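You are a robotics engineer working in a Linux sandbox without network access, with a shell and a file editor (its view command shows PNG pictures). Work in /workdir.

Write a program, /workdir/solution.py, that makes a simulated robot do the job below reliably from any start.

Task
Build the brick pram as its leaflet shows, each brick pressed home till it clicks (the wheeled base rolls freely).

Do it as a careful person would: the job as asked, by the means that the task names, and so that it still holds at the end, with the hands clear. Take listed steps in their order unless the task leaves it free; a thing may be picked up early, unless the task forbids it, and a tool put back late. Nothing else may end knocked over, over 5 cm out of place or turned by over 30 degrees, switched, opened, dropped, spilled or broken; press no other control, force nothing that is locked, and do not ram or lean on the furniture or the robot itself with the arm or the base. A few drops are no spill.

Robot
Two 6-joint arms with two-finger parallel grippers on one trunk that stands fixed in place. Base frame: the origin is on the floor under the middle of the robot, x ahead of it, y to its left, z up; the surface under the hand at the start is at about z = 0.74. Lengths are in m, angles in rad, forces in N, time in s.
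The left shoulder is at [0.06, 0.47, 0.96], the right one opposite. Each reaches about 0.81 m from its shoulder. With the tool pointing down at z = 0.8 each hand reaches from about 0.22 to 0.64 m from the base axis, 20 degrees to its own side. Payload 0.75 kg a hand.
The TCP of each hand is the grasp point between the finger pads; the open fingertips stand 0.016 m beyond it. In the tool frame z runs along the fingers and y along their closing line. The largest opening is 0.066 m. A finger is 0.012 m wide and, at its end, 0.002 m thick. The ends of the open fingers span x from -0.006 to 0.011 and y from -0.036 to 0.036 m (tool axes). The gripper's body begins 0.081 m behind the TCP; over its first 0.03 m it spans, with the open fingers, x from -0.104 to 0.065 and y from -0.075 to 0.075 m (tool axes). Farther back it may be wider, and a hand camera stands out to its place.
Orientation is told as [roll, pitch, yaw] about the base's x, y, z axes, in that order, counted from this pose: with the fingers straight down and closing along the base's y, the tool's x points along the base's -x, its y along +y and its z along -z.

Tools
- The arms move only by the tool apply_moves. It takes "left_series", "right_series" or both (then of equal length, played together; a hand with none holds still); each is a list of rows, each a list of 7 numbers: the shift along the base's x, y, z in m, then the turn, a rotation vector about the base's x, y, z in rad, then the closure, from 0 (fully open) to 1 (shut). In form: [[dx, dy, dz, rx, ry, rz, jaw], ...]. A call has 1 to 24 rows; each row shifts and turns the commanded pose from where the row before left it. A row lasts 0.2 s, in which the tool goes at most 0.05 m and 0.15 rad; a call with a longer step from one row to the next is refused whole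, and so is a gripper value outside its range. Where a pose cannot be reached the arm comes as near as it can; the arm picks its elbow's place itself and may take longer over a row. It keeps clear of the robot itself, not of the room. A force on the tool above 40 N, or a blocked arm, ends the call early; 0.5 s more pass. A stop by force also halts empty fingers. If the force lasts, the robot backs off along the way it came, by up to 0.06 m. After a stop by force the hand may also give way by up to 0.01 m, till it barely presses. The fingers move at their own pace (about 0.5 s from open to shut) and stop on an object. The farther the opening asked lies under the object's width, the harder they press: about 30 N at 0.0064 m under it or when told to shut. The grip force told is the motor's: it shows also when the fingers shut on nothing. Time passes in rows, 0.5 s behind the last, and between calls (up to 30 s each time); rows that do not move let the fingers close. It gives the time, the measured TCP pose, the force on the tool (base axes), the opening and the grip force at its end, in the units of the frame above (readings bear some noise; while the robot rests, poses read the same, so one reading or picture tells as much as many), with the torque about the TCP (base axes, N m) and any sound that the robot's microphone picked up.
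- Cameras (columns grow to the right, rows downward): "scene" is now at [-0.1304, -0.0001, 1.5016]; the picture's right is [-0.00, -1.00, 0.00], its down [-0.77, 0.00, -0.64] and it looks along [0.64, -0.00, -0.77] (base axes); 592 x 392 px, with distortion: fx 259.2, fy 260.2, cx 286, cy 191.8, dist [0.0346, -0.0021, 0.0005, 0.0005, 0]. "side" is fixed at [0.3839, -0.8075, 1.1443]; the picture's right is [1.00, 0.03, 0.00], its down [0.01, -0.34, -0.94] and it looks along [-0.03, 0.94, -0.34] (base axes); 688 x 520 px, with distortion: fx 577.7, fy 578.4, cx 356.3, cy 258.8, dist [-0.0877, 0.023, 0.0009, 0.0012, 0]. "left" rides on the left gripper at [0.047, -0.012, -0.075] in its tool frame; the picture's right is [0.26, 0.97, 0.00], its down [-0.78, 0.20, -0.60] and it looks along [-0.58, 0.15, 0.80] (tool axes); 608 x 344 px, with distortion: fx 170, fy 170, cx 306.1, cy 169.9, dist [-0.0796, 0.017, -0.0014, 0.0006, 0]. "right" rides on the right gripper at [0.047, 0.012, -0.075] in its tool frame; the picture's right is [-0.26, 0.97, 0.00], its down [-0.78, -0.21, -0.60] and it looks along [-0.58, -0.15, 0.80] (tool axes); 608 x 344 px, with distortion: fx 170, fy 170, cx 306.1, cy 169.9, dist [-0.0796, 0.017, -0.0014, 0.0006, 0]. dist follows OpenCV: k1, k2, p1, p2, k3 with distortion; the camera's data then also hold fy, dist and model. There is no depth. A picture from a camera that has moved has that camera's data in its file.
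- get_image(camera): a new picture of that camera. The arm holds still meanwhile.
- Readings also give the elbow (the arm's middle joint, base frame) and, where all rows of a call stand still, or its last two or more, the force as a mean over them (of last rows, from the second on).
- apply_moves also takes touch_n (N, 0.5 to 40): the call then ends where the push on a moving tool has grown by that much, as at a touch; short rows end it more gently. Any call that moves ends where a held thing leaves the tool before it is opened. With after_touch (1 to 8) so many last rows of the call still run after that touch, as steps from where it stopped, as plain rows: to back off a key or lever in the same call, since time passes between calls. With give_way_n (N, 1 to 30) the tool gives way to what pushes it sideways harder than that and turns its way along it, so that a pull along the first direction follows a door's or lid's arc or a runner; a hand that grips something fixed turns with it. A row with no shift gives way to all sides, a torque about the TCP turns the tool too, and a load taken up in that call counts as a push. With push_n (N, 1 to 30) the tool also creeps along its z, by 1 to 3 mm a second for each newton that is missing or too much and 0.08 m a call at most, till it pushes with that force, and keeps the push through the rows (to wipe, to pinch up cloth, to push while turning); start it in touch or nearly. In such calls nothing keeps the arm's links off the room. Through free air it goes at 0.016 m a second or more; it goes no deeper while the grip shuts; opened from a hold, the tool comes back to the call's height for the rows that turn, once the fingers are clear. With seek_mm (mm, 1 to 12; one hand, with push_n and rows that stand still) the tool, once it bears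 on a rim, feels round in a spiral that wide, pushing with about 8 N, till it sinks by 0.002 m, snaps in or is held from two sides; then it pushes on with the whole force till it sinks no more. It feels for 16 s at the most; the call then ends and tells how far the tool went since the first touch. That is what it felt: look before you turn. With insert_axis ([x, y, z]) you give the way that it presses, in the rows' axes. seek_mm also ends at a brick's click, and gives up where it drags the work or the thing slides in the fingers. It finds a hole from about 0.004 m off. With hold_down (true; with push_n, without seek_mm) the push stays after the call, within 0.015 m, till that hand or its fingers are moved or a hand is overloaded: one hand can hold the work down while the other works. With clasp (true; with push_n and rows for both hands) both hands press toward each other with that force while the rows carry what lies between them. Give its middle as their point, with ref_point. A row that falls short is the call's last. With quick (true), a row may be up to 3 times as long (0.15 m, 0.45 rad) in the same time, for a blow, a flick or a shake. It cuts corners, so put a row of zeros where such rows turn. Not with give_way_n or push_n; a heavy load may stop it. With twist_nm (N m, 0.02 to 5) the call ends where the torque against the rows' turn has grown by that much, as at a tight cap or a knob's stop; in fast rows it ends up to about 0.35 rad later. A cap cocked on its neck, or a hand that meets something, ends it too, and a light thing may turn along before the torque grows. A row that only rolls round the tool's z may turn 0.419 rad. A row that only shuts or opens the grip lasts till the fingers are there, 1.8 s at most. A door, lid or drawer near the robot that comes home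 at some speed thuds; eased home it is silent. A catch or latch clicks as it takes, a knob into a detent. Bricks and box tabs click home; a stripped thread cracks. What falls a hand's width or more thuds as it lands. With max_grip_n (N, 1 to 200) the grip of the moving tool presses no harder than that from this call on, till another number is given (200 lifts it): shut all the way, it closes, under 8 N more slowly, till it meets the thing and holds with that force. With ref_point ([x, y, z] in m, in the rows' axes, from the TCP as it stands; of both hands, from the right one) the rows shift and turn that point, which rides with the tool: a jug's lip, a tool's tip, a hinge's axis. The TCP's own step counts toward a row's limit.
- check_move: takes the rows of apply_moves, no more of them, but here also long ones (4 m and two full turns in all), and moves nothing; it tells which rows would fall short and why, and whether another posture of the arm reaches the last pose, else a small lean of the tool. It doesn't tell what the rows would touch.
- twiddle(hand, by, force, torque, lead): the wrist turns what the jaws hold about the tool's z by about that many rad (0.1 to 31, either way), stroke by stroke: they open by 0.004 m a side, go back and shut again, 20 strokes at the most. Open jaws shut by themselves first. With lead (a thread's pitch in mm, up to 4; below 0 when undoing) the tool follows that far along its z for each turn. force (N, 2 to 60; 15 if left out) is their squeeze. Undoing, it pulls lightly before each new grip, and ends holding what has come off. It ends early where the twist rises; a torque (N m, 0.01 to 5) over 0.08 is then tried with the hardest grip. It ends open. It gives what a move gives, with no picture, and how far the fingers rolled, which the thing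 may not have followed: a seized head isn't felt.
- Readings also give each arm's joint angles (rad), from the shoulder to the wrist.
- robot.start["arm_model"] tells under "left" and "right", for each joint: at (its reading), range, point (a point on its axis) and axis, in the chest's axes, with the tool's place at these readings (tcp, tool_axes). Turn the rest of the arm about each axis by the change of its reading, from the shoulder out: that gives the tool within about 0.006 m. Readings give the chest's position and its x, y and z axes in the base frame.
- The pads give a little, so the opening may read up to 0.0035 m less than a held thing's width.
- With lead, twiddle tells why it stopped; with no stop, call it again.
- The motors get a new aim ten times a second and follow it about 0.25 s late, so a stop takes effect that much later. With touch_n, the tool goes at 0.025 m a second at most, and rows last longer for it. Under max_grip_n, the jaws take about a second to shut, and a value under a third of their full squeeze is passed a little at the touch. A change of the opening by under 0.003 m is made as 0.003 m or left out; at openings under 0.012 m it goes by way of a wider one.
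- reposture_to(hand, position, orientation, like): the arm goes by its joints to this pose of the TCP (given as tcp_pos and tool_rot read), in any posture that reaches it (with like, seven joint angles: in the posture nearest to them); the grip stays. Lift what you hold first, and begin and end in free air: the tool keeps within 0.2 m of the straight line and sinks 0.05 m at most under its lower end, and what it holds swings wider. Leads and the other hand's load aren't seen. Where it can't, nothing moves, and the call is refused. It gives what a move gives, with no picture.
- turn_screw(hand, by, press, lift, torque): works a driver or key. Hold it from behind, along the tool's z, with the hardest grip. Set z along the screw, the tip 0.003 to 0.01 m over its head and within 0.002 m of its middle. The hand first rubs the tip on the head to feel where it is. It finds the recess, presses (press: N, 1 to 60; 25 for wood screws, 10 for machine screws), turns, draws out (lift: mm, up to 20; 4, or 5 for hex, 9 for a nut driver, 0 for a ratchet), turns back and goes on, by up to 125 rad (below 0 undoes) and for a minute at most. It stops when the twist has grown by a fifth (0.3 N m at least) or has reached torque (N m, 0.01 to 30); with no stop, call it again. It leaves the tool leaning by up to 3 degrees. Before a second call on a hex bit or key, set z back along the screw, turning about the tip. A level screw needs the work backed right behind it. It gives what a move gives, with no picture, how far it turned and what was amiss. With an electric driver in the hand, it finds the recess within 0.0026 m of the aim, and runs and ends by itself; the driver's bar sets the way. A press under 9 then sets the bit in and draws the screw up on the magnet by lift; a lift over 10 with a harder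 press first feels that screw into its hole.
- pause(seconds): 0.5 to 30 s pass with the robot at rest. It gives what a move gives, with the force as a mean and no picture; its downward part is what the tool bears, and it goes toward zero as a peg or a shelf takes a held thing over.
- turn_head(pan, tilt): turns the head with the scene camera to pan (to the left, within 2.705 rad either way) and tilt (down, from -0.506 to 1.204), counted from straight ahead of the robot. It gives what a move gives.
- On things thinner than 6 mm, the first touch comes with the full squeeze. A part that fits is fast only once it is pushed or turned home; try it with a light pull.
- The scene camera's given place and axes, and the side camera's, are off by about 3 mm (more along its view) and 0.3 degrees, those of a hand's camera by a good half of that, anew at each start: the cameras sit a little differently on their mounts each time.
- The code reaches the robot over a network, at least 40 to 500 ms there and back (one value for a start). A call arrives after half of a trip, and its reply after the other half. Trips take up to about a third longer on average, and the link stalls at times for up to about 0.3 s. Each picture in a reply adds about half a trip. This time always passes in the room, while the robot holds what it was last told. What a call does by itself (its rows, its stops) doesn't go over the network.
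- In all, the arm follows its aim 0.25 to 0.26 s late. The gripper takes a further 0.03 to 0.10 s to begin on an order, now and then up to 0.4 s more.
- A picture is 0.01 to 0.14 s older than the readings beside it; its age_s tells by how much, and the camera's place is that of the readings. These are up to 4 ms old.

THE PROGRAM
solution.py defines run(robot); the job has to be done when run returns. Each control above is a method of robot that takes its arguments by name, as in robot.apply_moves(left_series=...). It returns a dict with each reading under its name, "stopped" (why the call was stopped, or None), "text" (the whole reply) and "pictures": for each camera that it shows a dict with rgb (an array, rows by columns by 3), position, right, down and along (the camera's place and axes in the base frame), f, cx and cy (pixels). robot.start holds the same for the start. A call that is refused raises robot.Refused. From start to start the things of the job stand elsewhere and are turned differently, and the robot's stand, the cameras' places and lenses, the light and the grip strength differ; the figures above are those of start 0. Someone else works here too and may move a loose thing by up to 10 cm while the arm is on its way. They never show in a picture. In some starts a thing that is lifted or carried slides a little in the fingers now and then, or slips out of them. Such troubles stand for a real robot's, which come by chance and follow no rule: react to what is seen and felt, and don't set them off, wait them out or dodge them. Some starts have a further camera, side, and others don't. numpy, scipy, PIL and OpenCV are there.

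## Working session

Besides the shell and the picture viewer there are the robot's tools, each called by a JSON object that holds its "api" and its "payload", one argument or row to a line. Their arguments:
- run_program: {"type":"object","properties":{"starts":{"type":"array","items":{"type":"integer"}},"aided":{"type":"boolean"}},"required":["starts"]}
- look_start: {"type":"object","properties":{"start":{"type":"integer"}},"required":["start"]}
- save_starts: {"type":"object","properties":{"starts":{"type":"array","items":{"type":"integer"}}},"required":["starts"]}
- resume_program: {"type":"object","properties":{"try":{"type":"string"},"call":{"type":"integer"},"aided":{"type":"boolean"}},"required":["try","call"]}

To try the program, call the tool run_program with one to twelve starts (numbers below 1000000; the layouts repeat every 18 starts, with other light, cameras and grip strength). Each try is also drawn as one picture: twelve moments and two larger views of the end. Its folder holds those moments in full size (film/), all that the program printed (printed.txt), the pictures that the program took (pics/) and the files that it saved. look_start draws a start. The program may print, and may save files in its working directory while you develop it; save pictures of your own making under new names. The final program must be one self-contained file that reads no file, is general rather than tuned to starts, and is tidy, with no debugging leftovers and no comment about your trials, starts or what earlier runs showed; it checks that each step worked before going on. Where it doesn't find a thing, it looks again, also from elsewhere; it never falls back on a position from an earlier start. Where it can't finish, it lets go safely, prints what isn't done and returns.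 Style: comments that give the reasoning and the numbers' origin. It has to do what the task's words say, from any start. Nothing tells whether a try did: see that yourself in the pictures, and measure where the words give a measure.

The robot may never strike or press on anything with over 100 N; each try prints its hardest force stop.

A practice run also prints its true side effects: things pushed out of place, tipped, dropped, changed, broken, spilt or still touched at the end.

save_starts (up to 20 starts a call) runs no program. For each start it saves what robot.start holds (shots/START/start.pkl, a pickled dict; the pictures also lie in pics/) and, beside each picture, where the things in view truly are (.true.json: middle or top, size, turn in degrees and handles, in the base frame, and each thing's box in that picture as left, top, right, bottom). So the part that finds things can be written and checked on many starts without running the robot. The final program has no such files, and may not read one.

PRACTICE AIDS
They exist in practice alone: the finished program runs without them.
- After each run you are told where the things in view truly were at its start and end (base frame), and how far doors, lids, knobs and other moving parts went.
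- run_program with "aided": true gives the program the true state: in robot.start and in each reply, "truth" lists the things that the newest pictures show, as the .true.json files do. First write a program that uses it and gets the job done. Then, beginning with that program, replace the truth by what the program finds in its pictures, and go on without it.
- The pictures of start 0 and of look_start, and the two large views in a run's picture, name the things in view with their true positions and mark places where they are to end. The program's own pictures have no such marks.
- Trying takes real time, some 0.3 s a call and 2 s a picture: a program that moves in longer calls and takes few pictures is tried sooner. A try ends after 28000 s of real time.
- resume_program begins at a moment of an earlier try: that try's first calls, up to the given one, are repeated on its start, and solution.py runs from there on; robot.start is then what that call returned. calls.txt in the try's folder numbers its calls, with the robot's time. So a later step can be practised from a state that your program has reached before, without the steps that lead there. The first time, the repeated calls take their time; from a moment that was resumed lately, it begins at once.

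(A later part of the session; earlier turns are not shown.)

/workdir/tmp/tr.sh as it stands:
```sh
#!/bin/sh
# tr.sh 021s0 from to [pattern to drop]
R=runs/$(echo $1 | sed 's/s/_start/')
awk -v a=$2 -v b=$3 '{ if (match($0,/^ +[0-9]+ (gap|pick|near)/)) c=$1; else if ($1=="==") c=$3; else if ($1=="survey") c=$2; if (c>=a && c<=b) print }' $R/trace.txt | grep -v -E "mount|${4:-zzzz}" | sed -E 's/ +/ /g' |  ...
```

```bash
cd /workdir && cat src/g_plan.py src/i_main.py
```

```text
# ---------------------------------------------------------------------------------------------
# Grips and plans
# ---------------------------------------------------------------------------------------------

# tool: the tool's pose in the thing's frame.  entry: how far the fingertips reach under its top.
Grip = namedtuple("Grip", "tool width opening entry tilt")
Plan = namedtuple("Plan", "cost hand item grip goal slot")

# The hand leans about its closing line, with its camera on the high side.  That brings the wrist
# nearer to the shoulder and lets the camera look down on the studs.
TILTS = np.array([20, 28, 12, 35, 3, -8]) * DEG
LONGEST_STRETCH = 0.583     # shoulder to wrist; the arm is straight at 0.606
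PRAM_MARGIN = 0.07          # from the board's front edge to the pram's middle


def make_grip(middle, closing, up, tilt, width, top, lowest):
    """The grip whose pads are on the vertical through middle, with the fingertips' low corner
    at the height lowest.  All in the thing's frame; heights run along up."""
    outward = np.cross(closing, -up)
    R = np.array([outward, closing, -up]).T @ turn(Y * tilt)
    corner = TIP_HALF_WIDTH * abs(np.sin(tilt))
    tip = middle + up * (lowest + corner - middle @ up)
    tip += outward * min(top - lowest, 10 * MM) / 2 * np.tan(tilt)
    return Grip(pose(R, tip - R @ TIP), width, min(FULL_OPENING, width + 12 * MM), top - lowest,
                tilt)


def slot_grips(slot):
    """The grips with which a brick can go into its slot."""
    kind, closing = slot.kind, slot.pose[:3, :3].T @ slot.closing
    # Pads that close along y let the pram tip about them, so they stay inside its axles.
    x = slot.pose[0, 3]
    inward = (np.clip(x, -26 * MM, 26 * MM) - x) * slot.closing[1]
    # The fingertips must end above the studs beneath, or at least above the bricks beneath.
    lowest = 1.8 * MM if kind.height == PLATE else STUD_HEIGHT + 2.5 * MM
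    return [make_grip(slot.pose[0, :3] * inward, side * closing, Z, tilt,
                      2 * np.abs(closing) @ half_size(kind), kind.height, lowest)
            for side in (1, -1) for tilt in TILTS]


def top_presses(slot):
    """The ways to set the shut fingers on a brick in its slot, in the pram's frame."""
    top, presses = slot.pose[2, 3] + slot.kind.height, []
    for side, tilt in itertools.product((1, -1), TILTS):
        # The fingertips' low corner bears, and it does so inside the axles if it can.
        middle = slot.pose[:3, 3] + np.cross(Z, side * slot.closing) * TIP_HALF_WIDTH * np.sign(tilt)
        middle[0] -= np.sign(slot.pose[0, 3]) * 2 * MM
        presses.append(make_grip(middle, side * slot.closing, Z, tilt, 0, top, top))
    return presses


def resting_axis(kind, T):
    """Which way is up in the frame of a brick that lies at T."""
    up = T[2, :3]
    if kind.form == "round" and abs(up[2]) < 0.7:
        return unit(up * (1, 1, 0))
    return np.sign(up) * (np.abs(up) == np.abs(up).max())


def loose_grips(kind, T, tilts):
    """The grips on the middle of a brick, however it lies."""
    half, up = half_size(kind), resting_axis(kind, T)
    middle, reach = Z * half[2], np.abs(up) @ half
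    axes = [(axis, 2 * axis @ half) for axis in ((Y,) if kind.form == "slope" else (X, Y))]
    if kind.form == "round":
        axes = [(same[:3, 0], 2 * ROUND_RADIUS) for same in symmetries(kind)[:6]]
        if not up[2]:
            axes, reach = [(np.cross(up, Z), 2 * ROUND_RADIUS)], ROUND_RADIUS
    lowest = middle @ up + max(-4.5 * MM, 1.8 * MM - reach)
    return [make_grip(middle, side * axis, up, tilt, width, middle @ up + reach, lowest)
            for axis, width in axes if abs(axis @ up) < 0.1 for side in (1, -1) for tilt in tilts]


def pram_grips(built):
    """The grips across the highest part that is as wide as the pram."""
    tops = [(slot.pose[2, 3] + BRICK, slot.pose[0, 3]) for slot in built
            if slot.kind.across == 2 and slot.kind.along == 4]
    top, x = max(tops + [(0, 0)], key=lambda at: (round(at[0] / MM), -abs(at[1])))
    return [make_grip(X * max(x, -26 * MM), side * Y, Z, tilt * DEG, 2 * half_size(BASE)[1], top,
                      top - 10 * MM) for side in (1, -1) for tilt in (20, 10, 30, 0, 36, 42)]


class Planner:
    def __init__(self, table, hands):
        self.table, self.hands = table, hands
        self.failures = []      # (hand, kind, grip) of plans that did not work out

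    def is_clear(self, grip, T, ignore=None, margin=3 * MM):
        """Whether the open gripper gets down to a thing at T without touching anything else."""
        points = apply(T @ grip.tool, gripper_points(grip.opening))
        points = np.vstack([points + Z * height for height in (0, 12 * MM)])
        if points[:, 2].min() < TABLE_Z or \
                ((points[:, 0] < REACH_NEAR) & (points[:, 2] < PLATFORM_Z)).any():
            return False
        things = [(item.shape, item.pose) for item in self.table.items if item is not ignore]
        if ignore is not self.table.pram:
            things.append((self.table.pram, self.table.pram_pose))
        for shape, at in things:
            near = points[(np.linalg.norm(points - at[:3, 3], axis=1) < 0.11)
                          & (points[:, 2] < apply(at, shape.corners())[:, 2].max() + 0.01)]
            if len(near) and shape.distance(apply(inverse(at), near)).min() < margin:
                return False
        return True

    def is_free(self, shape, T, ignore, margin):
        """Whether the shape can stand at T, on the board and apart from everything else."""
        corners = apply(T, shape.corners())
        outline = cv2.convexHull(np.float32(corners[:, :2]))[:, 0]
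        if min(self.table.inside_board(corner) for corner in outline) < 12 * MM:
            return False
        others = [apply(item.pose, item.shape.corners())
                  for item in self.table.items if item is not ignore]
        if ignore is not self.table.pram:
            others.append(apply(self.table.pram_pose, self.table.pram.corners()))
        for other in others:
            theirs = cv2.convexHull(np.float32(other[:, :2]))[:, 0]
            for polygon, points in ((outline, theirs), (theirs, outline)):
                if any(cv2.pointPolygonTest(polygon, point.tolist(), True) > -margin
                       for point in points):
                    return False
        return True

    def _cost(self, hand, kind, grip, start, goal):
        """Lower is better; None if the arm is too short."""
        stretches = [hand.stretch(moved(T @ grip.tool, Z * 0.015)) for T in (start, goal)]
        if max(stretches) > LONGEST_STRETCH:
            return None
        repeats = sum(1 + 2 * np.allclose(grip.tool, old.tool, atol=0.01)
                      for who, what, old in self.failures if who is hand and what == kind)
        return (5 * max(0, stretches[0] - 0.55) + 10 * max(0, stretches[1] - 0.54)
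                + 0.4 * abs(abs(grip.tilt) - TILTS[0]) + 0.3 * (grip.tilt < 0) + 0.05 * repeats
                + 0.3 * np.linalg.norm(goal[:3, 3] - start[:3, 3])
                + 0.005 * (3 - np.trace(start[:3, :3].T @ goal[:3, :3])))

    @staticmethod
    def _has_room(hand, T):
        """Whether the hand can be at T and above it, with roll to spare for corrections."""
        solutions = [hand.kinematics.solve(hand.as_read(moved(T, Z * z))) for z in (0, 0.05)]
        return all(angles is not None and abs(angles[5]) < 2.75 for angles in solutions)

    def _first_sound(self, plans, start=None):
        """The cheapest of the plans that passes the slower checks.  start: the thing's pose, if
        it is not the item's."""
        for plan in sorted((plan for plan in plans if plan.cost is not None),
                           key=lambda plan: plan.cost):
            at = plan.item.pose if start is None else start
            if (self.is_clear(plan.grip, at, plan.item)
                    and (plan.slot or self.is_clear(plan.grip, plan.goal, plan.item))
                    and all(self._has_room(plan.hand, T @ plan.grip.tool)
                            for T in (at, plan.goal))):
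                return plan
        return None

    def direct(self, slots, items, start=None):
        """A plan to take one of the upright items straight to one of the slots."""
        plans = []
        for slot, item in itertools.product(slots, items):
            at = item.pose if start is None else start
            for hand, grip, same in itertools.product(self.hands, slot_grips(slot),
                                                      symmetries(slot.kind)):
                grip = grip._replace(tool=same @ grip.tool)
                goal = self.table.pram_pose @ slot.pose @ inverse(same)
                plans.append(Plan(self._cost(hand, item.kind, grip, at, goal), hand, item, grip,
                                  goal, slot))
        return self._first_sound(plans, start)

    def free_spots(self, item, near):
        """The free places on the board for an item, the nearest first."""
        (x0, y0), (x1, y1) = self.table.board.min(0), self.table.board.max(0)
        spots = [np.array([x, y, BOARD_Z]) for x in np.arange(x0 + 0.045, x1 - 0.04, 0.04)
                 for y in np.arange(y0 + 0.045, y1 - 0.04, 0.04)]
        spots.sort(key=lambda spot: np.linalg.norm(spot - near[:3, 3]))
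        return (spot for spot in spots if self.is_free(item.shape, pose(p=spot), item, 0.025))

    @staticmethod
    def set_on(item, R, spot):
        """The pose of an item that is turned by R, with its middle over a spot that it touches."""
        T = pose(R, spot - R[:, 2] * item.kind.height / 2)
        return moved(T, Z * (spot[2] - apply(T, item.shape.corners())[:, 2].min()))

    def shift(self, item, helps):
        """A plan to put a brick that is hemmed in, turned badly or out of reach elsewhere, at a
        pose that helps."""
        grips = loose_grips(item.kind, item.pose, TILTS)
        level = turn(np.cross(item.pose[:3, :3] @ resting_axis(item.kind, item.pose), Z))
        for spot in self.free_spots(item, item.pose):
            plans = []
            for yaw in np.arange(-135, 181, 45) * DEG:
                goal = self.set_on(item, turn(Z * yaw) @ level @ item.pose[:3, :3], spot)
                if self.is_free(item.shape, goal, item, 0.02) and helps(goal):
                    plans += [Plan(self._cost(hand, item.kind, grip, item.pose, goal), hand, item,
                                   grip, goal, None) for hand in self.hands for grip in grips]
            plan = self._first_sound(plans)
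            if plan:
                return plan
        return None

    def stand_up(self, item, start):
        """A plan to give a fallen brick a quarter turn toward upright: the hand takes it leaning
        one way and puts it down leaning the other way.  The gripper's body allows 40 degrees each
        way; the brick drops the rest by itself."""
        grips = [grip for grip in loose_grips(item.kind, start, np.array([40, -40]) * DEG)
                 if (start[:3, :3] @ turn(grip.tool[:3, 1] * -2 * grip.tilt))[2, 2]
                 > start[2, 2] + 0.5 and self.is_clear(grip, start, item)]
        for spot in itertools.islice(self.free_spots(item, start), 12 if grips else 0):
            plans = []
            for grip, hand, yaw in itertools.product(grips, self.hands, range(-150, 181, 30)):
                R = turn(Z * yaw * DEG) @ start[:3, :3] @ turn(grip.tool[:3, 1] * -2 * grip.tilt)
                goal = self.set_on(item, R, spot)
                if self.is_free(item.shape, goal, item, 0.02):
                    plans.append(Plan(self._cost(hand, item.kind, grip, start, goal), hand, item,
                                      grip, goal, None))
            plan = self._first_sound(plans, start)
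            if plan:
                return plan
        return None

    def pram_move(self, gain):
        """A plan to bring the pram to where both arms reach it best.  None if it stands safely
        and would not come nearer by gain."""
        table = self.table

        def farthest(T):
            return max(np.linalg.norm((T[:3, 3] - hand.kinematics.points[SHOULDER])[:2])
                       for hand in self.hands)

        front = max(table.board[:, 0].min() + PRAM_MARGIN, 0.33)   # hands stay off the platform
        goals = sorted((pose(p=(front + x, y, BOARD_Z + DECK_HEIGHT))
                        for x in np.arange(0, 0.16, 0.015) for y in np.arange(-0.15, 0.16, 0.015)),
                       key=farthest)
        T = table.pram_pose
        wheels = [apply(T, WHEEL_AT * (i, j, 1)) for i in (-1, 1) for j in (-1.3, 1.3)]
        safe = min(map(table.inside_board, wheels)) > 12 * MM and T[0, 0] > np.cos(20 * DEG)
        for goal in goals:
            if safe and farthest(T) < max(0.56, farthest(goal) + gain):
                return None
            if self.is_free(table.pram, goal, table.pram, 0.03):
                plan = self._first_sound(
                    [Plan(self._cost(hand, BASE, grip, T, goal), hand, table.pram, grip, goal, None)
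                     for hand in self.hands for grip in pram_grips(table.built)], T)
                if plan:
                    return plan
        return None

    def review(self, slot):
        """A plan to press from above on the brick in a slot."""
        T = self.table.pram_pose
        return self._first_sound([Plan(self._cost(hand, BASE, grip, T, T), hand, self.table.pram,
                                       grip, T, slot)
                                  for hand in self.hands for grip in top_presses(slot)], T)

    def next_plan(self):
        """What to do next, or None if the next brick isn't seen or can't be had."""
        if self.table.doubtful:
            return self.review(self.table.doubtful)
        slots = next(filter(None, ([slot for slot in line if slot not in self.table.built]
                                   for line in LEAFLET)))
        items = [item for item in self.table.items if item.kind == slots[0].kind]
        upright = [item for item in items if item.upright()]
        # Once it carries bricks, the pram is moved only if it has got well out of place.
        plan = self.pram_move(0.07 if self.table.built else 0.02) or self.direct(slots, upright)
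        for item in items:
            if item.upright():
                plan = plan or self.shift(item, lambda T: self.direct(slots, [item], T))
            else:
                plan = plan or self.stand_up(item, item.pose) \
                    or self.shift(item, lambda T: self.stand_up(item, T))
        return plan or (self.pram_move(0.01) if items else None)


# ---------------------------------------------------------------------------------------------
# The whole job
# ---------------------------------------------------------------------------------------------

MOST_SETBACKS = 12      # without a brick fitted in between


class Builder:
    def __init__(self, robot):
        self.robot = robot
        self.hands = [Hand(robot, "left"), Hand(robot, "right")]
        self.table = Table()
        self.planner = Planner(self.table, self.hands)

    def survey(self):
        for hand in self.hands:
            if not hand.parked:
                hand.park()
        self.table.survey(View(self.robot.get_image(camera="scene")["pictures"]["scene"]))

    def carry_out(self, plan):
        if self.table.doubtful:
            return Review(self.table, plan).run()
        pickup = Pickup(self.table, plan)
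        pickup.run()
        if plan.slot:
            return Fitting(self.table, plan).run()
        put_down(plan.hand, plan.grip, plan.goal)
        if pickup.is_pram:
            self.table.pram_pose = plan.goal
        else:
            pickup.item.inspected = False

    def tidy_up(self, plan):
        """After a setback: puts a held brick back on the board and takes the hand away."""
        hand = plan.hand
        try:
            if hand.held is not None and hand.width > plan.grip.width - 4 * MM and not hand.docked:
                hand.ease()
                hand.rise(0.05)
                put_down(hand, plan.grip, plan.item.pose)
                self.table.doubtful = None
                return
        except Setback as setback:
            print(f"It could not be put back: {setback}.")
        let_go(hand, max(hand.width, plan.grip.opening))

    def run(self):
        self.robot.turn_head(pan=0.0, tilt=0.98)    # the middle of the table, from the head
        setbacks = 0
        while self.table.missing() and setbacks < MOST_SETBACKS:
            plan = None
            try:
                self.survey()
                plan = self.planner.next_plan()
                if plan is None:
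                    self.table.phantoms = []
                    raise Setback("the next brick is not in view or out of reach")
                self.carry_out(plan)
                setbacks = 0 if plan.slot else setbacks + 0.5
            except Setback as setback:
                print(f"Setback at the {self.table.missing()[0]}: {setback}.")
                setbacks += 1
                if plan:
                    kind = BASE if plan.item is self.table.pram else plan.item.kind
                    self.planner.failures.append((plan.hand, kind, plan.grip))
                    self.tidy_up(plan)
        for hand in self.hands:
            if not hand.parked:
                hand.park()
        missing = self.table.missing()
        print("Not fitted: " + ", ".join(map(str, missing)) if missing else "The pram is built.")


def run(robot):
    Builder(robot).run()
```

```bash
cd /workdir && cat src/c_vision.py src/d_survey.py
```

```text
# ---------------------------------------------------------------------------------------------
# Pictures: colours give a thing's place to some millimetres, edges to a tenth of one.
# ---------------------------------------------------------------------------------------------

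def sample(image, pixels):
    flat = pixels.reshape(-1, pixels.shape[-2], 2).astype(np.float32)
    values = cv2.remap(image, flat[..., 0], flat[..., 1], cv2.INTER_LINEAR,
                       borderMode=cv2.BORDER_REPLICATE)
    return values.reshape(*pixels.shape[:-1], -1)


def fill_hull(canvas, pixels, value):
    hull = cv2.convexHull(np.rint(np.clip(pixels, -2000, 2000) * 16).astype(np.int32))
    cv2.fillConvexPoly(canvas, hull, value, shift=4)


def grown(mask, pixels):
    disc = cv2.getStructuringElement(cv2.MORPH_ELLIPSE, (2 * pixels + 1, 2 * pixels + 1))
    return cv2.dilate(mask, disc)


class View:
    """A picture with its camera.  blind is 1 on the pixels that are to be left out; screens are
    the things (shape, pose, margin) that may stand before what is looked for."""

    def __init__(self, picture):
        self.image = np.asarray(picture["rgb"], np.float32)
        self.size = np.array(self.image.shape[1::-1])
        u, _, v = np.linalg.svd(np.array([picture[k] for k in ("right", "down", "along")]).T)
        self.pose = pose(u @ v, picture["position"])
        self.focal = np.array([picture["f"], picture.get("fy", picture["f"])])
        self.centre = np.array([picture["cx"], picture["cy"]])
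        self.distortion = np.array(picture.get("dist", [0] * 5), float)
        self.blind = np.zeros(self.image.shape[:2], np.float32)
        self.smooth = cv2.GaussianBlur(self.image, (0, 0), 0.6)
        self.gradient = [cv2.Sobel(self.smooth, cv2.CV_32F, i, 1 - i) / 8 for i in (1, 0)]
        self.colours, self.screens = {}, []

    def project(self, T, points):
        """The pixels of points that are given in the frame T."""
        seen = apply(inverse(self.pose) @ T, points)
        x, y = np.moveaxis(seen[..., :2] / np.maximum(seen[..., 2:], MM), -1, 0)
        k1, k2, p1, p2, k3 = self.distortion
        r = np.minimum(x * x + y * y, 6.0)      # the lens model holds only inside the picture
        gain = 1 + r * (k1 + r * (k2 + r * k3))
        return np.stack([x * gain + 2 * p1 * x * y + p2 * (r + 2 * x * x),
                         y * gain + 2 * p2 * x * y + p1 * (r + 2 * y * y)], -1) \
            * self.focal + self.centre

    def on_level(self, pixel, z):
        """The point at the height z that a pixel shows."""
        matrix = pose(np.diag([*self.focal, 1]))[:3, :3]
        matrix[:2, 2] = self.centre
        ray = cv2.undistortPoints(np.array([[pixel]], float), matrix, self.distortion)[0, 0]
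        ray = self.pose[:3, :3] @ np.r_[ray, 1]
        return self.pose[:3, 3] + ray * (z - self.pose[2, 3]) / min(ray[2], -0.05)

    def silhouette(self, shape, T):
        mask = np.zeros_like(self.blind)
        for _, corners in shape.patches:
            fill_hull(mask, self.project(T, corners), 1)
        return mask

    def board_colour(self):
        """The colour of the birch board, or None if too little of it is in view."""
        red, green, blue = np.moveaxis(self.smooth + 1, 2, 0)
        birch = ((red > 1.06 * green) & (red < 1.42 * green) & (blue > 0.56 * green)
                 & (blue < 0.86 * green) & (green > 80) & (self.blind == 0))
        if birch.sum() < 1500:
            return None
        pixels = self.smooth[birch]
        unclipped = pixels[pixels[:, 0] <= max(245, np.percentile(pixels[:, 0], 10))]
        return np.median(unclipped / unclipped[:, 1:2], axis=0) * np.median(pixels[:, 1])

    def sort_colours(self, board):
        """Tells for each pixel, from 0 to 1, how much it is of each colour.  Ratios to the
        board's colour cancel light and colour cast.  On that scale grey lies at red -0.16, blue
        0.27, and each limit lies where a blurred border is half brick and half board."""
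        logs = np.log((self.smooth + 10) / (board + 10)).astype(np.float32)
        red, blue, light = logs[..., 0] - logs[..., 1], logs[..., 2] - logs[..., 1], logs.mean(2)
        from_grey, green = np.hypot(red + 0.16, blue - 0.27), -red - blue
        self.colours = {
            "blue": ramp(blue, 0.33, 0.5) * ramp(red, 0.05, -0.08),
            "red": ramp(red, 0.17, 0.43) * ramp(blue, 0.45, 0.35) * ramp(blue, -0.3, -0.15),
            "pink": ramp(red, 0.04, 0.14) * ramp(red, 0.6, 0.45) * ramp(blue, 0.16, 0.3)
            * ramp(light, -0.6, -0.35),
            "yellow": ramp(blue, -0.15, -0.35) * ramp(red, 0.5, 0.35),
            "white": ramp(from_grey, 0.19, 0.11) * ramp(green, 0, -0.06) * ramp(light, -0.5, -0.25),
            "dark": ramp(-light - from_grey, 0.1, 0.35) * ramp(from_grey, 0.55, 0.42)
            * ramp(green, 0.12, 0.06),
            "board": ramp(np.hypot(red, blue), 0.2, 0.14) * ramp(light, -0.6, -0.4),
            "table": ramp(green, 0.04, 0.08) * ramp(red, -0.12, -0.18) * ramp(light, -0.8, -0.6),
        }


Sighting = namedtuple("Sighting", "pose score fill")


def spot(view, shape, T, yaws, radius):
    """Slides and turns the shape's coloured silhouette over the picture, up to radius from T
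    and at T's height.  score: the pixels that fit less those that don't, and less the same colour
    all round it, so that a wide area of that colour scores 0; fill: the score per pixel."""
    middle = apply(T, shape.corners().mean(0))
    pixel = view.project(np.eye(4), middle)
    scale = view.focal[0] / np.linalg.norm(middle - view.pose[:3, 3])
    slide, margin = int(np.ceil(radius * scale)), int(np.ceil(4 * MM * scale))
    half = int(min(np.abs(view.project(T, shape.corners()) - pixel).max() * 1.4, 200)) + margin + 3
    size, corner = 2 * half + 1, np.rint(pixel).astype(int) - half
    window = np.float32([[1, 0, slide - corner[0]], [0, 1, slide - corner[1]]])
    names = list(dict.fromkeys(colour for colour, _ in shape.patches))
    *layers, seen = [cv2.warpAffine(layer * (1 - view.blind), window, (size + 2 * slide,) * 2)
                     for layer in [view.colours[name] for name in names] + [1]]
    best = None
    for yaw in yaws:
        turned = pose(p=middle) @ pose(turn(Z * yaw)) @ pose(p=-middle) @ T
        eye = apply(inverse(turned), view.pose[:3, 3])
        canvas = np.zeros((3 * size, 3 * size), np.uint8)       # drawn finer, for soft borders
        for colour, corners in sorted(shape.patches,
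                                      key=lambda patch: -np.linalg.norm(patch[1].mean(0) - eye)):
            fill_hull(canvas, 3 * (view.project(turned, corners) - corner) + 1,
                      1 + names.index(colour))
        masks = [cv2.resize(np.float32(canvas == 1 + i), (size, size),
                            interpolation=cv2.INTER_AREA) for i in range(len(names))]
        whole = sum(masks)
        ring = grown(whole, margin + 1) - grown(whole, 1)
        masks[0] = masks[0] - 0.5 * ring * masks[0].sum() / max(ring.sum(), 1)
        scores = sum(cv2.matchTemplate(layer, kernel, cv2.TM_CCORR) for layer, kernel
                     in zip(layers + [seen], [2 * mask for mask in masks] + [-whole]))
        _, score, _, (u, v) = cv2.minMaxLoc(scores)
        if best is None or score > best.score:
            area = max((seen[v:v + size, u:u + size] * whole).sum(), 0.2 * whole.sum(), 1)
            shift = view.on_level(pixel + (u - slide, v - slide), middle[2]) \
                - view.on_level(pixel, middle[2])
            best = Sighting(moved(turned, shift), score, score / area)
    return best


class Outline:
    """The visible edges of a shape at the pose T, two pixels apart, and how they move with T."""

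    def __init__(self, view, shape, T):
        eye = apply(inverse(T), view.pose[:3, 3])
        points, tangents, stretches, sorts = shape.edges(
            eye, 2 * np.linalg.norm(eye) / view.focal[0])
        pixels = view.project(T, points)
        free = ((pixels > 3) & (pixels < view.size - 4)).all(1) \
            & (sample(view.blind, pixels)[:, 0] < 0.1)
        for screen, at, margin in view.screens:
            free &= ~screen.hides(apply(inverse(at), view.pose[:3, 3]),
                                  apply(inverse(at) @ T, points), margin)
        along = view.project(T, points + 0.1 * MM * tangents) - pixels
        along /= np.linalg.norm(along, axis=1)[:, None] + 1e-12
        # The two edges of a face that is seen nearly edge-on would both cling to one step in the
        # picture and hold the pose there, so both are left out.
        lines = np.flatnonzero(sorts == LINE)
        i, j = lines[KDTree(pixels[lines]).query_pairs(2.8, output_type="ndarray")].T
        crowded = (np.abs((along[i] * along[j]).sum(1)) > 0.9) \
            & (np.linalg.norm(np.cross(points[i] - points[j], tangents[i]), axis=1) > 2 * MM)
        free[i[crowded]] = free[j[crowded]] = False
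        if free.sum() < 20:
            raise Setback("too little of it is in view")
        points, self.pixels, self.sorts = points[free], pixels[free], sorts[free]
        self.stretches = np.unique(stretches[free], return_inverse=True)[1]
        self.tangents = along[free]
        self.normals = self.tangents[:, ::-1] * (-1, 1)
        self.motion = np.stack([view.project(nudged(T, 1e-5 * change), points) - self.pixels
                                for change in np.eye(6)], 2) / 1e-5
        self.motion_across = np.einsum("ni,nik->nk", self.normals, self.motion)
        members = np.float32(self.stretches == np.arange(self.stretches.max() + 1)[:, None])
        self.counts = members.sum(1)
        self.mean = members / self.counts[:, None]      # averages over each stretch
        self.stretch_sorts = np.rint(self.mean @ self.sorts)

    def contrast(self, view, chosen, shifts):
        """The step in colour across the chosen stretches, at each of the shifts of their
        points.  The mean over a stretch keeps faint edges and loses the grain."""
        points = chosen[self.stretches]
        at = self.pixels[points, None] + (shifts if shifts.ndim == 2 else shifts[points])
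        steps = sum(sample(view.gradient[i], at) * self.normals[points, i, None, None]
                    for i in (0, 1))
        means = self.mean[chosen][:, points] @ steps.reshape(len(steps), -1)
        return np.linalg.norm(means.reshape(len(means), -1, 3), axis=2)


def search(view, shape, T, guess, sigma, reach=14):
    """The pose, up to reach pixels from T, at which the edges have most contrast.  Random poses
    are scored on tables of contrast that are blurred less and less, and the best are varied."""
    outline = Outline(view, shape, T)
    sides = np.isin(outline.stretch_sorts, (LINE, CURVE))
    holes = outline.stretch_sorts == STUD_HOLE
    if not sides.any():
        raise Setback("none of its sides is in view")
    steps = np.arange(-reach, reach + 0.1, 0.5)
    contrast = outline.contrast(view, sides, steps[:, None] * outline.normals[:, None])
    contrast = np.maximum(0, contrast - 0.8 * gaussian_filter1d(contrast, 4, mode="nearest"))
    side_table = contrast / (contrast + 2.5) * outline.counts[sides, None]
    side_motion = outline.mean[sides] @ outline.motion_across
    if holes.any():
        grid = np.stack(np.meshgrid(steps[::2], steps[::2]), -1)
        contrast = outline.contrast(view, holes, grid.reshape(-1, 2))
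        hole_table = (contrast / (contrast + 10) * outline.counts[holes, None]).reshape(
            -1, *grid.shape[:2])
        hole_motion = np.einsum("gn,nik->gik", outline.mean[holes], outline.motion)
    expected = offset(T, guess)
    stiffness = (side_motion.T * outline.counts[sides]) @ side_motion / outline.counts[sides].sum()
    random = np.random.default_rng(0)
    changes = expected + random.normal(size=(6000, 6)) * sigma
    for blur, keep in ((2, 150), (1.6, 100), (1.3, 60), (1, 40), (0.8, 20), (0.6, 10), (0.4, 3)):
        table = gaussian_filter1d(side_table, 2 * blur)
        i = np.clip(np.rint((changes @ side_motion.T + reach) * 2), 0, 4 * reach).astype(int)
        scores = table[np.arange(len(table)), i].sum(1)
        scores -= (((changes - expected) / sigma) ** 2).sum(1)
        if holes.any():
            table = gaussian_filter1d(gaussian_filter1d(hole_table, blur, 1), blur, 2)
            i = np.rint(np.einsum("dk,gik->dgi", changes, hole_motion) + reach)
            i = np.clip(i, 0, 2 * reach).astype(int)
            scores += table[np.arange(len(table)), i[..., 1], i[..., 0]].sum(1)
        best = changes[np.argsort(-scores)[:keep]]
        scatter = np.linalg.cholesky(np.linalg.inv(stiffness / (0.45 * blur) ** 2
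                                                   + np.diag(4 / sigma ** 2)))
        changes = np.vstack([best, best[random.integers(keep, size=2000)]
                             + random.normal(size=(2000, 6)) @ scatter.T])
    return nudged(T, best[0])


def refine(view, shape, T, guess, sigma):
    """Pulls the edges onto the nearest steps in colour, to a fraction of a pixel.  Bright areas
    spread a little into dark ones; that bleed is fitted too, or it would falsify the distance."""
    prior, bleed = np.diag(1 / np.r_[sigma, 1] ** 2), 0.0
    for reach in (2.5, 1.5, 1.5):
        outline = Outline(view, shape, T)
        steps = np.arange(-reach - 1.5, reach + 1.6, 0.5)
        across = outline.pixels[:, None] + steps[:, None] * outline.normals[:, None]
        profile = sum(sample(view.image, across + i * outline.tangents[:, None])
                      for i in (-1, 0, 1)) / 3
        rise = (profile[:, 3:] + profile[:, 2:-1] - profile[:, 1:-2] - profile[:, :-3]) / 2
        slope, sign = np.linalg.norm(rise, axis=2), np.tanh(rise[:, 1:-1].sum(2) / 20)
        before, here, after = slope[:, :-2], slope[:, 1:-1], slope[:, 2:]
        peaks = (steps[1:-4] + steps[4:-1]) / 2 \
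            + 0.25 * (before - after) / np.minimum(before - 2 * here + after, -1e-6)
        strength = ((here >= before) & (here > after)) * here ** 2 / (here ** 2 + 12 ** 2)
        trust = np.array([0.4, 1, 1, 0.3])[outline.sorts]
        change = np.zeros(6)
        for width in reach * np.array([0.6, 0.45, 0.33, 0.33]):
            miss = (peaks - bleed * sign - (outline.motion_across @ change)[:, None]) / width
            weights = strength * np.exp(-0.5 * np.minimum(miss ** 2, 50))
            total = weights.sum(1) + 1e-9
            motion = np.c_[outline.motion_across, (weights * sign).sum(1) / total]
            weighted = motion.T * np.minimum(total, 1) * trust / max(1, 2 * width) ** 2
            *change, bleed = np.linalg.solve(
                weighted @ motion + prior,
                weighted @ ((weights * peaks).sum(1) / total) + prior @ np.r_[offset(T, guess), 0])
        T = nudged(T, change)
    return T


def support(view, shape, T):
    """For each point on the shape's sides and stud holes, from 0 to 1, whether the picture has
    an edge there.  On a true edge the contrast is about three times that beside it."""
    outline = Outline(view, shape, T)
    steps = np.arange(-3, 3.1, 0.5)
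    contrast = outline.contrast(view, outline.counts > 0, steps[:, None] * outline.normals[:, None])
    on = contrast[:, np.abs(steps) < 0.6].max(1)
    beside = contrast[:, np.abs(steps) > 1.4].mean(1)
    clear = np.array([2.1, 2.1, 2.6, 1.7])[outline.stretch_sorts.astype(int)]
    found = ramp(on / (beside + 1) / clear, 0.55, 1)
    return found[outline.stretches[outline.sorts != STUD_RIM]]


def locate(view, shape, guess, sigma):
    T = search(view, shape, guess, guess, sigma)
    if sigma[0] > 2.5 * MM:     # after a long step the edges' motion has to be reckoned anew
        T = search(view, shape, T, guess, sigma)
    return refine(view, shape, T, guess, sigma)


# ---------------------------------------------------------------------------------------------
# The table as the scene camera sees it
# ---------------------------------------------------------------------------------------------

TABLE_Z = 0.74                  # as the task gives it
BOARD_Z = TABLE_Z + 9 * MM      # the board on which the set is laid out
# The part of the table that the arms reach, beyond the robot's own platform (x from, x to, y).
REACH_NEAR, REACH_FAR, REACH_WIDE = 0.19, 0.74, 0.70
PLATFORM_Z = 0.85
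CLEAR_Z = BOARD_Z + 0.16        # with its TCP this high a hand passes over the finished pram


class Item:
    """A loose brick.  inspected: a hand camera has seen which one it is and how it lies."""

    def __init__(self, kind, T, inspected=False):
        self.kind, self.pose, self.inspected = kind, T, inspected
        self.shape = SHAPES[kind]

    def middle(self):
        return apply(self.pose, Z * self.kind.height / 2)

    def upright(self):
        return self.pose[2, 2] > 0.9


class Table:
    def __init__(self):
        self.board = None               # its corners (x, y)
        self.built = []                 # the slots that are filled
        self.pram = pram_shape([])
        self.pram_pose = None
        self.items = []
        self.doubtful = None            # a slot whose brick may have been left on the pram
        self.rider = None               # an item that lies loose on the pram
        self.phantoms = []              # items that a hand camera did not find

    def inside_board(self, point):
        """The point's distance from the board's edge; below 0 beside the board."""
        return cv2.pointPolygonTest(self.board, (float(point[0]), float(point[1])), True)

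    def level(self, point):
        return BOARD_Z if self.inside_board(point) > 0 else TABLE_Z

    def missing(self):
        return [slot for line in LEAFLET for slot in line if slot not in self.built]

    def fill(self, slot):
        print(f"Fitted the {slot}.")
        self.built.append(slot)
        self.pram = pram_shape(self.built)
        self.doubtful, self.phantoms = None, []

    def pram_shapes(self):
        """What the pram may look like."""
        return [self.pram] + ([pram_shape(self.built + [self.doubtful])] if self.doubtful else [])

    def survey(self, view):
        self._limit(view, REACH_FAR)
        colour = view.board_colour()
        if colour is None:
            raise Setback("the board is not in view")
        view.sort_colours(colour)
        self._find_board(view)
        self._limit(view, self.board[:, 0].max() + 0.02)    # the leaflet lies behind the board
        top = np.vstack([self._patch(view, "table", 0.15), self._patch(view, "board")])
        view.blind[:] = 1
        fill_hull(view.blind, top, 0)
        self._find_pram(view)
        taken = grown(view.silhouette(self.pram, self.pram_pose), 1) + grown(view.blind, 1)
        view.blind[:] = 0
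        for phantom in self.phantoms:
            view.colours[phantom.kind.colour] *= 1 - view.silhouette(phantom.shape, phantom.pose)
        known, self.items = self.items, []
        for colour in ("blue", "red", "pink", "yellow", "white", "dark"):
            if colour == "dark":    # the blurred border of a blue brick is dark grey too
                taken += sum(grown(view.silhouette(item.shape, item.pose), 2)
                             for item in self.items if item.kind.colour == "blue")
            view.colours[colour] *= taken == 0
            self._find_bricks(view, colour, known)
        self.items += [self.rider] if self.rider else []

    @staticmethod
    def _limit(view, far):
        corners = [(x, y * REACH_WIDE, TABLE_Z) for x in (REACH_NEAR, far) for y in (-1, 0, 1)]
        view.blind[:] = 1
        fill_hull(view.blind, view.project(np.eye(4), np.array(corners)), 0)

    @staticmethod
    def _patch(view, colour, share=1):
        """The border of a colour's largest patch, and of those with this share of its size."""
        mask = np.uint8(view.colours[colour] * (1 - view.blind) > 0.5)
        mask = cv2.morphologyEx(mask, cv2.MORPH_OPEN, np.ones((3, 3), np.uint8))
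        _, labels = cv2.connectedComponents(grown(mask, 2))
        sizes = np.bincount(labels[mask > 0], minlength=1)
        if sizes.max() < 1000:
            raise Setback(f"the {colour} is not in view")
        large = np.isin(labels, np.flatnonzero(sizes >= share * sizes.max()))
        return cv2.convexHull(cv2.findNonZero(mask * large))[:, 0]

    def _find_board(self, view):
        border = self._patch(view, "board")
        points = np.float32([view.on_level(pixel, BOARD_Z)[:2] for pixel in border])
        self.board = cv2.boxPoints(cv2.minAreaRect(points))

    def _find_pram(self, view):
        if self.pram_pose is None:
            self.pram_pose = pose(p=(*self.board.mean(0), BOARD_Z + DECK_HEIGHT))
        # The bare base looks the same from both ends; its end next to the robot gets the hood.
        widest, sightings = 180 if len(self.built) > 3 else 80, []
        for shape in self.pram_shapes():
            sighting = Sighting(self.pram_pose, 0, 0)
            for yaws, radius in (([0], 0.3), (range(-widest, widest + 1, 10), 0.03),
                                 (range(-6, 7, 2), 0.01)):
                sighting = spot(view, shape, sighting.pose, np.array(yaws) * DEG, radius)
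            sightings.append(sighting)
        best = max(sightings, key=lambda sighting: sighting.score)
        if best.fill < (0 if self.doubtful else 0.3):
            raise Setback("the pram is not in view")
        self.pram_pose = best.pose

    def _patch_fits(self, view, pixel, kinds):
        """How well each kind of brick explains the patch round a pixel."""
        fits = {}
        for kind in dict.fromkeys(kinds):
            point = view.on_level(pixel, BOARD_Z + BRICK / 2)
            point = view.on_level(pixel, self.level(point) + kind.height / 2)
            sighting = Sighting(pose(p=point - Z * kind.height / 2), 0, 0)
            span = 360 // len(symmetries(kind))
            for yaws, radius in ((range(0, span, 15), 0.02), (range(-9, 10, 3), 0.004)):
                sighting = spot(view, SHAPES[kind], sighting.pose, np.array(yaws) * DEG, radius)
            fits[kind] = sighting
        return fits

    def _find_bricks(self, view, colour, known):
        """Peels a colour's patches off the picture, the largest first, and then deals the
        missing bricks out to them so that they fit best on the whole."""
        kinds = [slot.kind for slot in self.missing() if slot.kind.colour == colour]
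        places = []
        for _ in range(len(kinds) + 6 if kinds else 0):
            patches = np.uint8(cv2.blur(view.colours[colour], (3, 3)) > 0.4)
            count, labels, stats, _ = cv2.connectedComponentsWithStats(patches)
            if count < 2:
                break
            patch = labels == 1 + stats[1:, cv2.CC_STAT_AREA].argmax()
            fits = self._patch_fits(view, np.argwhere(patch).mean(0)[::-1], kinds)
            kind = max(fits, key=lambda kind: fits[kind].score)
            covered = grown(view.silhouette(SHAPES[kind], fits[kind].pose), 2)
            if fits[kind].fill > -0.3 and covered[patch].any():
                places.append(fits)
            else:
                covered = grown(np.float32(patch), 1)
            view.colours[colour] *= 1 - covered
        choices = [[Item(kind, fits[kind].pose) for kind in kinds] for fits in places]
        scores = np.array([[fits[kind].score for kind in kinds] for fits in places])
        # What a hand camera saw from close by holds as long as the brick stays in its place.
        for old, i, j in itertools.product(known, range(len(places)), range(len(kinds))):
            if (old.inspected and old.kind == kinds[j]
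                    and np.linalg.norm((old.middle() - choices[i][j].middle())[:2]) < 9 * MM):
                choices[i][j], scores[i, j] = old, 1000
        if places:
            pairs = zip(*linear_sum_assignment(scores, maximize=True))
            self.items += [choices[i][j] for i, j in pairs]
```

```bash
cd /workdir && cat tmp/dev.py tmp/t.sh tmp/ed.py; ls runs | tail -5; df -h . | tail -1
```

```text
"""dev wrapper: logging around pram.py"""
import sys,pickle,time,traceback,builtins
sys.path.insert(0,'/workdir'); sys.path.insert(0,'/workdir/tmp')
import numpy as np, pram
from pram import *
np.set_printoptions(precision=2,suppress=True,linewidth=220)
LOG=[]; TR=None; CNT=dict(move=0,pic=0,calls=0); STATE={}
def tr(*a): builtins.print(*a,file=TR,flush=True)
def f6(d): return ' '.join('%6.2f'%x for x in np.r_[d[:3]*1e3,d[3:]/DEG])
class Rob:
    def __init__(s,r): s.r=r; s.start=r.start; s.Refused=r.Refused
    def __getattr__(s,n):
        f=getattr(s.r,n)
        def g(**k):
            r=f(**k); CNT['calls']+=1
            if n=='get_image':
                if r.get('heard') or r['text']!='taken': tr('     !!PIC',CNT['calls'],r['text'][:100])
                CNT['pic']+=1; STATE['pic']=r['pictures'][k['camera']]; STATE['truth']=r.get('truth'); STATE['cam']=k['camera']
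            else:
                CNT['move']+=1
                ex=[l for l in r['text'].split('\n') if l.strip() and not l.startswith(('left_','right_','chest','head','clock','stops so far','left joints','right joints'))]
                if ex: tr('     !!',CNT['calls'],n,ex)
            STATE['clock']=r.get('clock',STATE.get('clock'))
            return r
        return g
def wrap(cls,name,pre=None,post=None):
    f=getattr(cls,name)
    def g(*a,**k):
        if pre: pre(*a,**k)
        r=f(*a,**k)
        if post: post(r,*a,**k)
        return r
    setattr(cls,name,g)
def keyof(shape):
    for k,v in SHAPES.items():
        if v is shape: return k.name
    return 'pram' if shape.patches else 'fingers'
_loc=pram.locate
def locate(view,shape,guess,sigma,*a,**k):
    T=_loc(view,shape,guess,sigma,*a,**k)
    STATE['sup_'+('pram' if keyof(shape)=='pram' else 'brick')]=sup=support(view,shape,T).mean() if shape.patches else 0
    LOG.append(('loc',dict(sup=sup,call=CNT['calls'],cam=STATE['cam'],key=keyof(shape),built=[(x.kind.name,x.pose) for x in STATE['B'].table.built],guess=guess,sigma=sigma,T=T,vpose=view.pose,screens=[(keyof(a),b,c) for a,b,c in view.screens],width=STATE.get('w'),tool=STATE.get('tool'))))
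    return T
pram.locate=locate
def prelook(h): STATE['w']=h.width; STATE['tool']=h.tool
def postlook(v,h): LOG.append(('look',dict(call=CNT['calls'],side=h.side,angles=h.angles,aim=h.aim,read=h.read_pose,lean=h.lean,bias=h.bias,mount=h.mount,width=h.width,truth=STATE['truth'])))
wrap(Hand,'look',prelook,postlook)
wrap(Hand,'register',post=lambda r,h,seen,exp,level=True,axes=0:LOG.append(('reg',dict(call=CNT['calls'],side=h.side,angles=h.angles,aim=h.aim,read=h.read_pose,lean=h.lean,bias=h.bias,level=level,T=r,phase=STATE.get('phase')))))
wrap(Hand,'_calibrate',post=lambda r,h,v:tr('   mount',h.side,f6(h.mount_errors[-1])))
def ptrim(h,miss,resp,tol): STATE['q']=h.angles
_step=Arm.step
def step(h,c):
    q=h.angles; _step(h,c); tr('       step',' '.join('%5.1f/%5.1f'%(a*1e3,b*1e3) if a else '     .     ' for a,b in zip(c,h.angles-q)))
Arm.step=step
wrap(Hand,'sink',pre=lambda h,g,c,d:tr('       sink %.1f'%(d*1e3)))
wrap(Arm,'push',post=lambda r,h,s,f,*a,**k:tr('       push',f,'read %.1f'%h.force,'drift %.1f %.1f %.1f'%tuple((h.read_pose[:3,3]-s[:3,3])*1e3)))
wrap(Arm,'urge',post=lambda r,h,j,a:tr('       urge',j,'%.1f'%(a*1e3)))
def psight(r,p,height,again=True):
    if again: tr('    %d pick'%CNT['calls'],f6(offset(p.goal(),p.hand.tool@p.tips)),' lean %.1f %.1f'%tuple(rotvec(p.hand.lean)[:2]/DEG),'sup %.2f'%STATE['sup_pram' if keyof(p.shape)=='pram' else 'sup_brick'])
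wrap(Approach,'sight',post=psight)
wrap(Approach,'come_near',post=lambda r,p:tr('    %d near'%CNT['calls'],'entry %.1f'%(p.grip.entry*1e3),'level',p.level,' lean',rotvec(p.hand.lean)/DEG,'bias',p.hand.bias*1e3))
def plook(r,f,*a,**k): LOG.append(('gap',dict(call=CNT['calls'],slot=(f.slot.kind.name,f.slot.pose),square=f.square,gap=f.gap(),clicks=f.hand.clicks,load=f.hand.load(),side=f.hand.side))); tr('    %d gap '%CNT['calls'],f6(f.gap()),'load %4.1f'%f.hand.load(),' held',f6(offset(inverse(f.grip.tool),f.hand.held)),' tip %.1f %.1f'%tuple(rotvec(f.pram_pose[:3,:3])[:2]/DEG),'sup %.2f %.2f'%(STATE['sup_brick'],STATE['sup_pram']))
wrap(Fitting,'look',post=plook); wrap(Fitting,'come_near',post=plook)
for _n in ('line_up','slide','lift','press'): wrap(Fitting,_n,post=lambda r,f,_n=_n:tr('   ',_n,'->',r))
wrap(Review,'find_brick',post=lambda r,f:tr('   %d find_brick'%CNT['calls'],None if r is None else f6(offset(np.eye(4),r))))
wrap(Fitting,'run',pre=lambda f:STATE.update(phase='fit')); wrap(Pickup,'run',pre=lambda f:STATE.update(phase='pick'))
def pplan(B,plan):
    T=plan.goal@plan.grip.tool
    tr('== call %d real %.0fs: %s %s -> %s tilt %d camside %s stretch %d'%(CNT['calls'],time.time()-STATE['t0'],plan.hand.side,getattr(plan.item,'kind',BASE).name,plan.slot and plan.slot.pose[:3,3]*1e3,round(plan.grip.tilt/DEG),T[:2,0].round(1),plan.hand.stretch(T)*1e3))
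wrap(Builder,'carry_out',pre=pplan)
def psurvey(r,B):
    t=B.table; pickle.dump((LOG,),open('log.pkl','wb'))
    pickle.dump(dict(built=[(i,j) for i,l in enumerate(LEAFLET) for j,x in enumerate(l) if x in t.built],pram_pose=t.pram_pose,doubt=[(i,j) for i,l in enumerate(LEAFLET) for j,x in enumerate(l) if x is t.doubtful],hands=[{k:getattr(h,k) for k in('lean','bias','aim','mount','mount_errors','learnt','closure','board_colour')} for h in B.hands]),open('state_%d.pkl'%CNT['calls'],'wb'))
    if STATE['truth']:
        import tsurvey; tr('  survey',CNT['calls'],tsurvey.check(t,STATE['truth']))
    else: tr('  survey',CNT['calls'],len(t.items),'/',len(t.missing()),t.pram_pose[:2,3]*1e3)
wrap(Builder,'survey',post=psurvey)
def run(robot,stop_after=99,max_setbacks=None,resume=None,tilts=None,doubt=None):
    global TR
    TR=open('trace.txt','w'); STATE['t0']=time.time(); STATE['truth']=None
    if max_setbacks: pram.MOST_SETBACKS=max_setbacks
    def pr(*a):
        tr('>>',*a)
        if not str(a[0]).startswith('Fitted'): builtins.print(CNT['calls'],*a)
    pram.print=pr
    B=STATE['B']=Builder(Rob(robot))
    if tilts:
        rnd=np.random.default_rng(int(abs(robot.start['left_tcp_pos'][0])*1e4))
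        def retilt(p):
            t=list(pram.TILTS); x=rnd.choice(tilts)*DEG; t.sort(key=lambda a:abs(a-x)); pram.TILTS[:]=t
        wrap(Planner,'next_plan',pre=retilt)
    if resume:
        S=pickle.load(open(resume,'rb')); CNT['calls']=int(resume.split('_')[-1][:-4])
        for i,j in S['built']: B.table.fill(LEAFLET[i][j])
        B.table.pram_pose=S['pram_pose']
        for i,j in doubt or S.get('doubt',[]): B.table.doubtful=LEAFLET[i][j]
        for h,d in zip(B.hands,S['hands']): h.__dict__.update(d)
    class Done(Exception): pass
    def chk(b):
        if len(b.table.built)>=stop_after: raise Done
    wrap(Builder,'survey',pre=chk)
    try: B.run()
    except Done: pass
    except Exception: tr(traceback.format_exc()); builtins.print(traceback.format_exc()[-250:])
    finally:
        pickle.dump((LOG,),open('log.pkl','wb')); builtins.print('built',len(B.table.built),CNT,'%.0fs'%(time.time()-STATE['t0']))

def hover(robot):
    """hover over every item and keep what inspect would get"""
    global TR
    TR=open('trace.txt','w'); STATE['t0']=time.time(); STATE['truth']=None
    B=STATE['B']=Builder(Rob(robot)); B.robot.turn_head(pan=0.0,tilt=0.98); B.survey(); out=[]; truth0=STATE['truth']; scene=STATE['pic']
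    t=B.table; rnd=np.random.default_rng(int(abs(robot.start['left_tcp_pos'][0])*1e4))
    for item in list(t.items):
        slots=[s for s in t.missing() if s.kind==item.kind]
        keep=t.pram_pose; plan=None
        P=[Plan(B.planner._cost(h,item.kind,g._replace(tool=same@g.tool),item.pose,item.pose),h,item,g._replace(tool=same@g.tool),item.pose,slots[0]) for h in B.hands for g in slot_grips(slots[0]) for same in symmetries(item.kind)]
        P=[p._replace(cost=p.cost+rnd.random()*0.12) for p in P if p.cost is not None]
        plan=B.planner._first_sound(P)
        if plan is None: builtins.print('no plan',item.kind.name); continue
        pk=Pickup(t,plan); h=plan.hand
        near=pk.goal(pk.grip.entry+0.03)@inverse(pk.tips)
        try:
            if not h.parked: h.rise(0.04)
            h.travel(moved(near,Z*0.03),near); v=h.look()
        except Setback as e: builtins.print(e); continue
        out.append(dict(pic=STATE['pic'],vpose=v.pose,tool=h.tool,width=h.width,board_colour=h.board_colour,kind=item.kind.name,pose=item.pose,board=t.board,level=pk.level,truth=STATE['truth'],truth0=truth0,tilt=plan.grip.tilt,side=h.side))
    pickle.dump((scene,out),open('hover.pkl','wb'))
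#!/bin/sh
# compact trace: t.sh 024s0 from to [drop]
sh tmp/tr.sh $1 $2 $3 "${4:-step}" | sed -E 's/held.*tip/tip/; s/ sup.*//; s/drift//'
def sub(f,a,b,cnt=1):
    f=f if '/' in f else [x for x in __import__('glob').glob('/workdir/src/%s_*'%f)][0]
    s=open(f).read(); assert a in s,(f,a[:60]); open(f,'w').write(s.replace(a,b,cnt))
def between(f,a,b,new):
    f=f if '/' in f else [x for x in __import__('glob').glob('/workdir/src/%s_*'%f)][0]
    s=open(f).read(); i=s.index(a); j=s.index(b,i+1) if b else len(s); open(f,'w').write(s[:i]+new+s[j:])
024_start1
024_start4
025_start0
026_start0
027_start0
/dev/vda        252G  2.4G   79G   3% /
```

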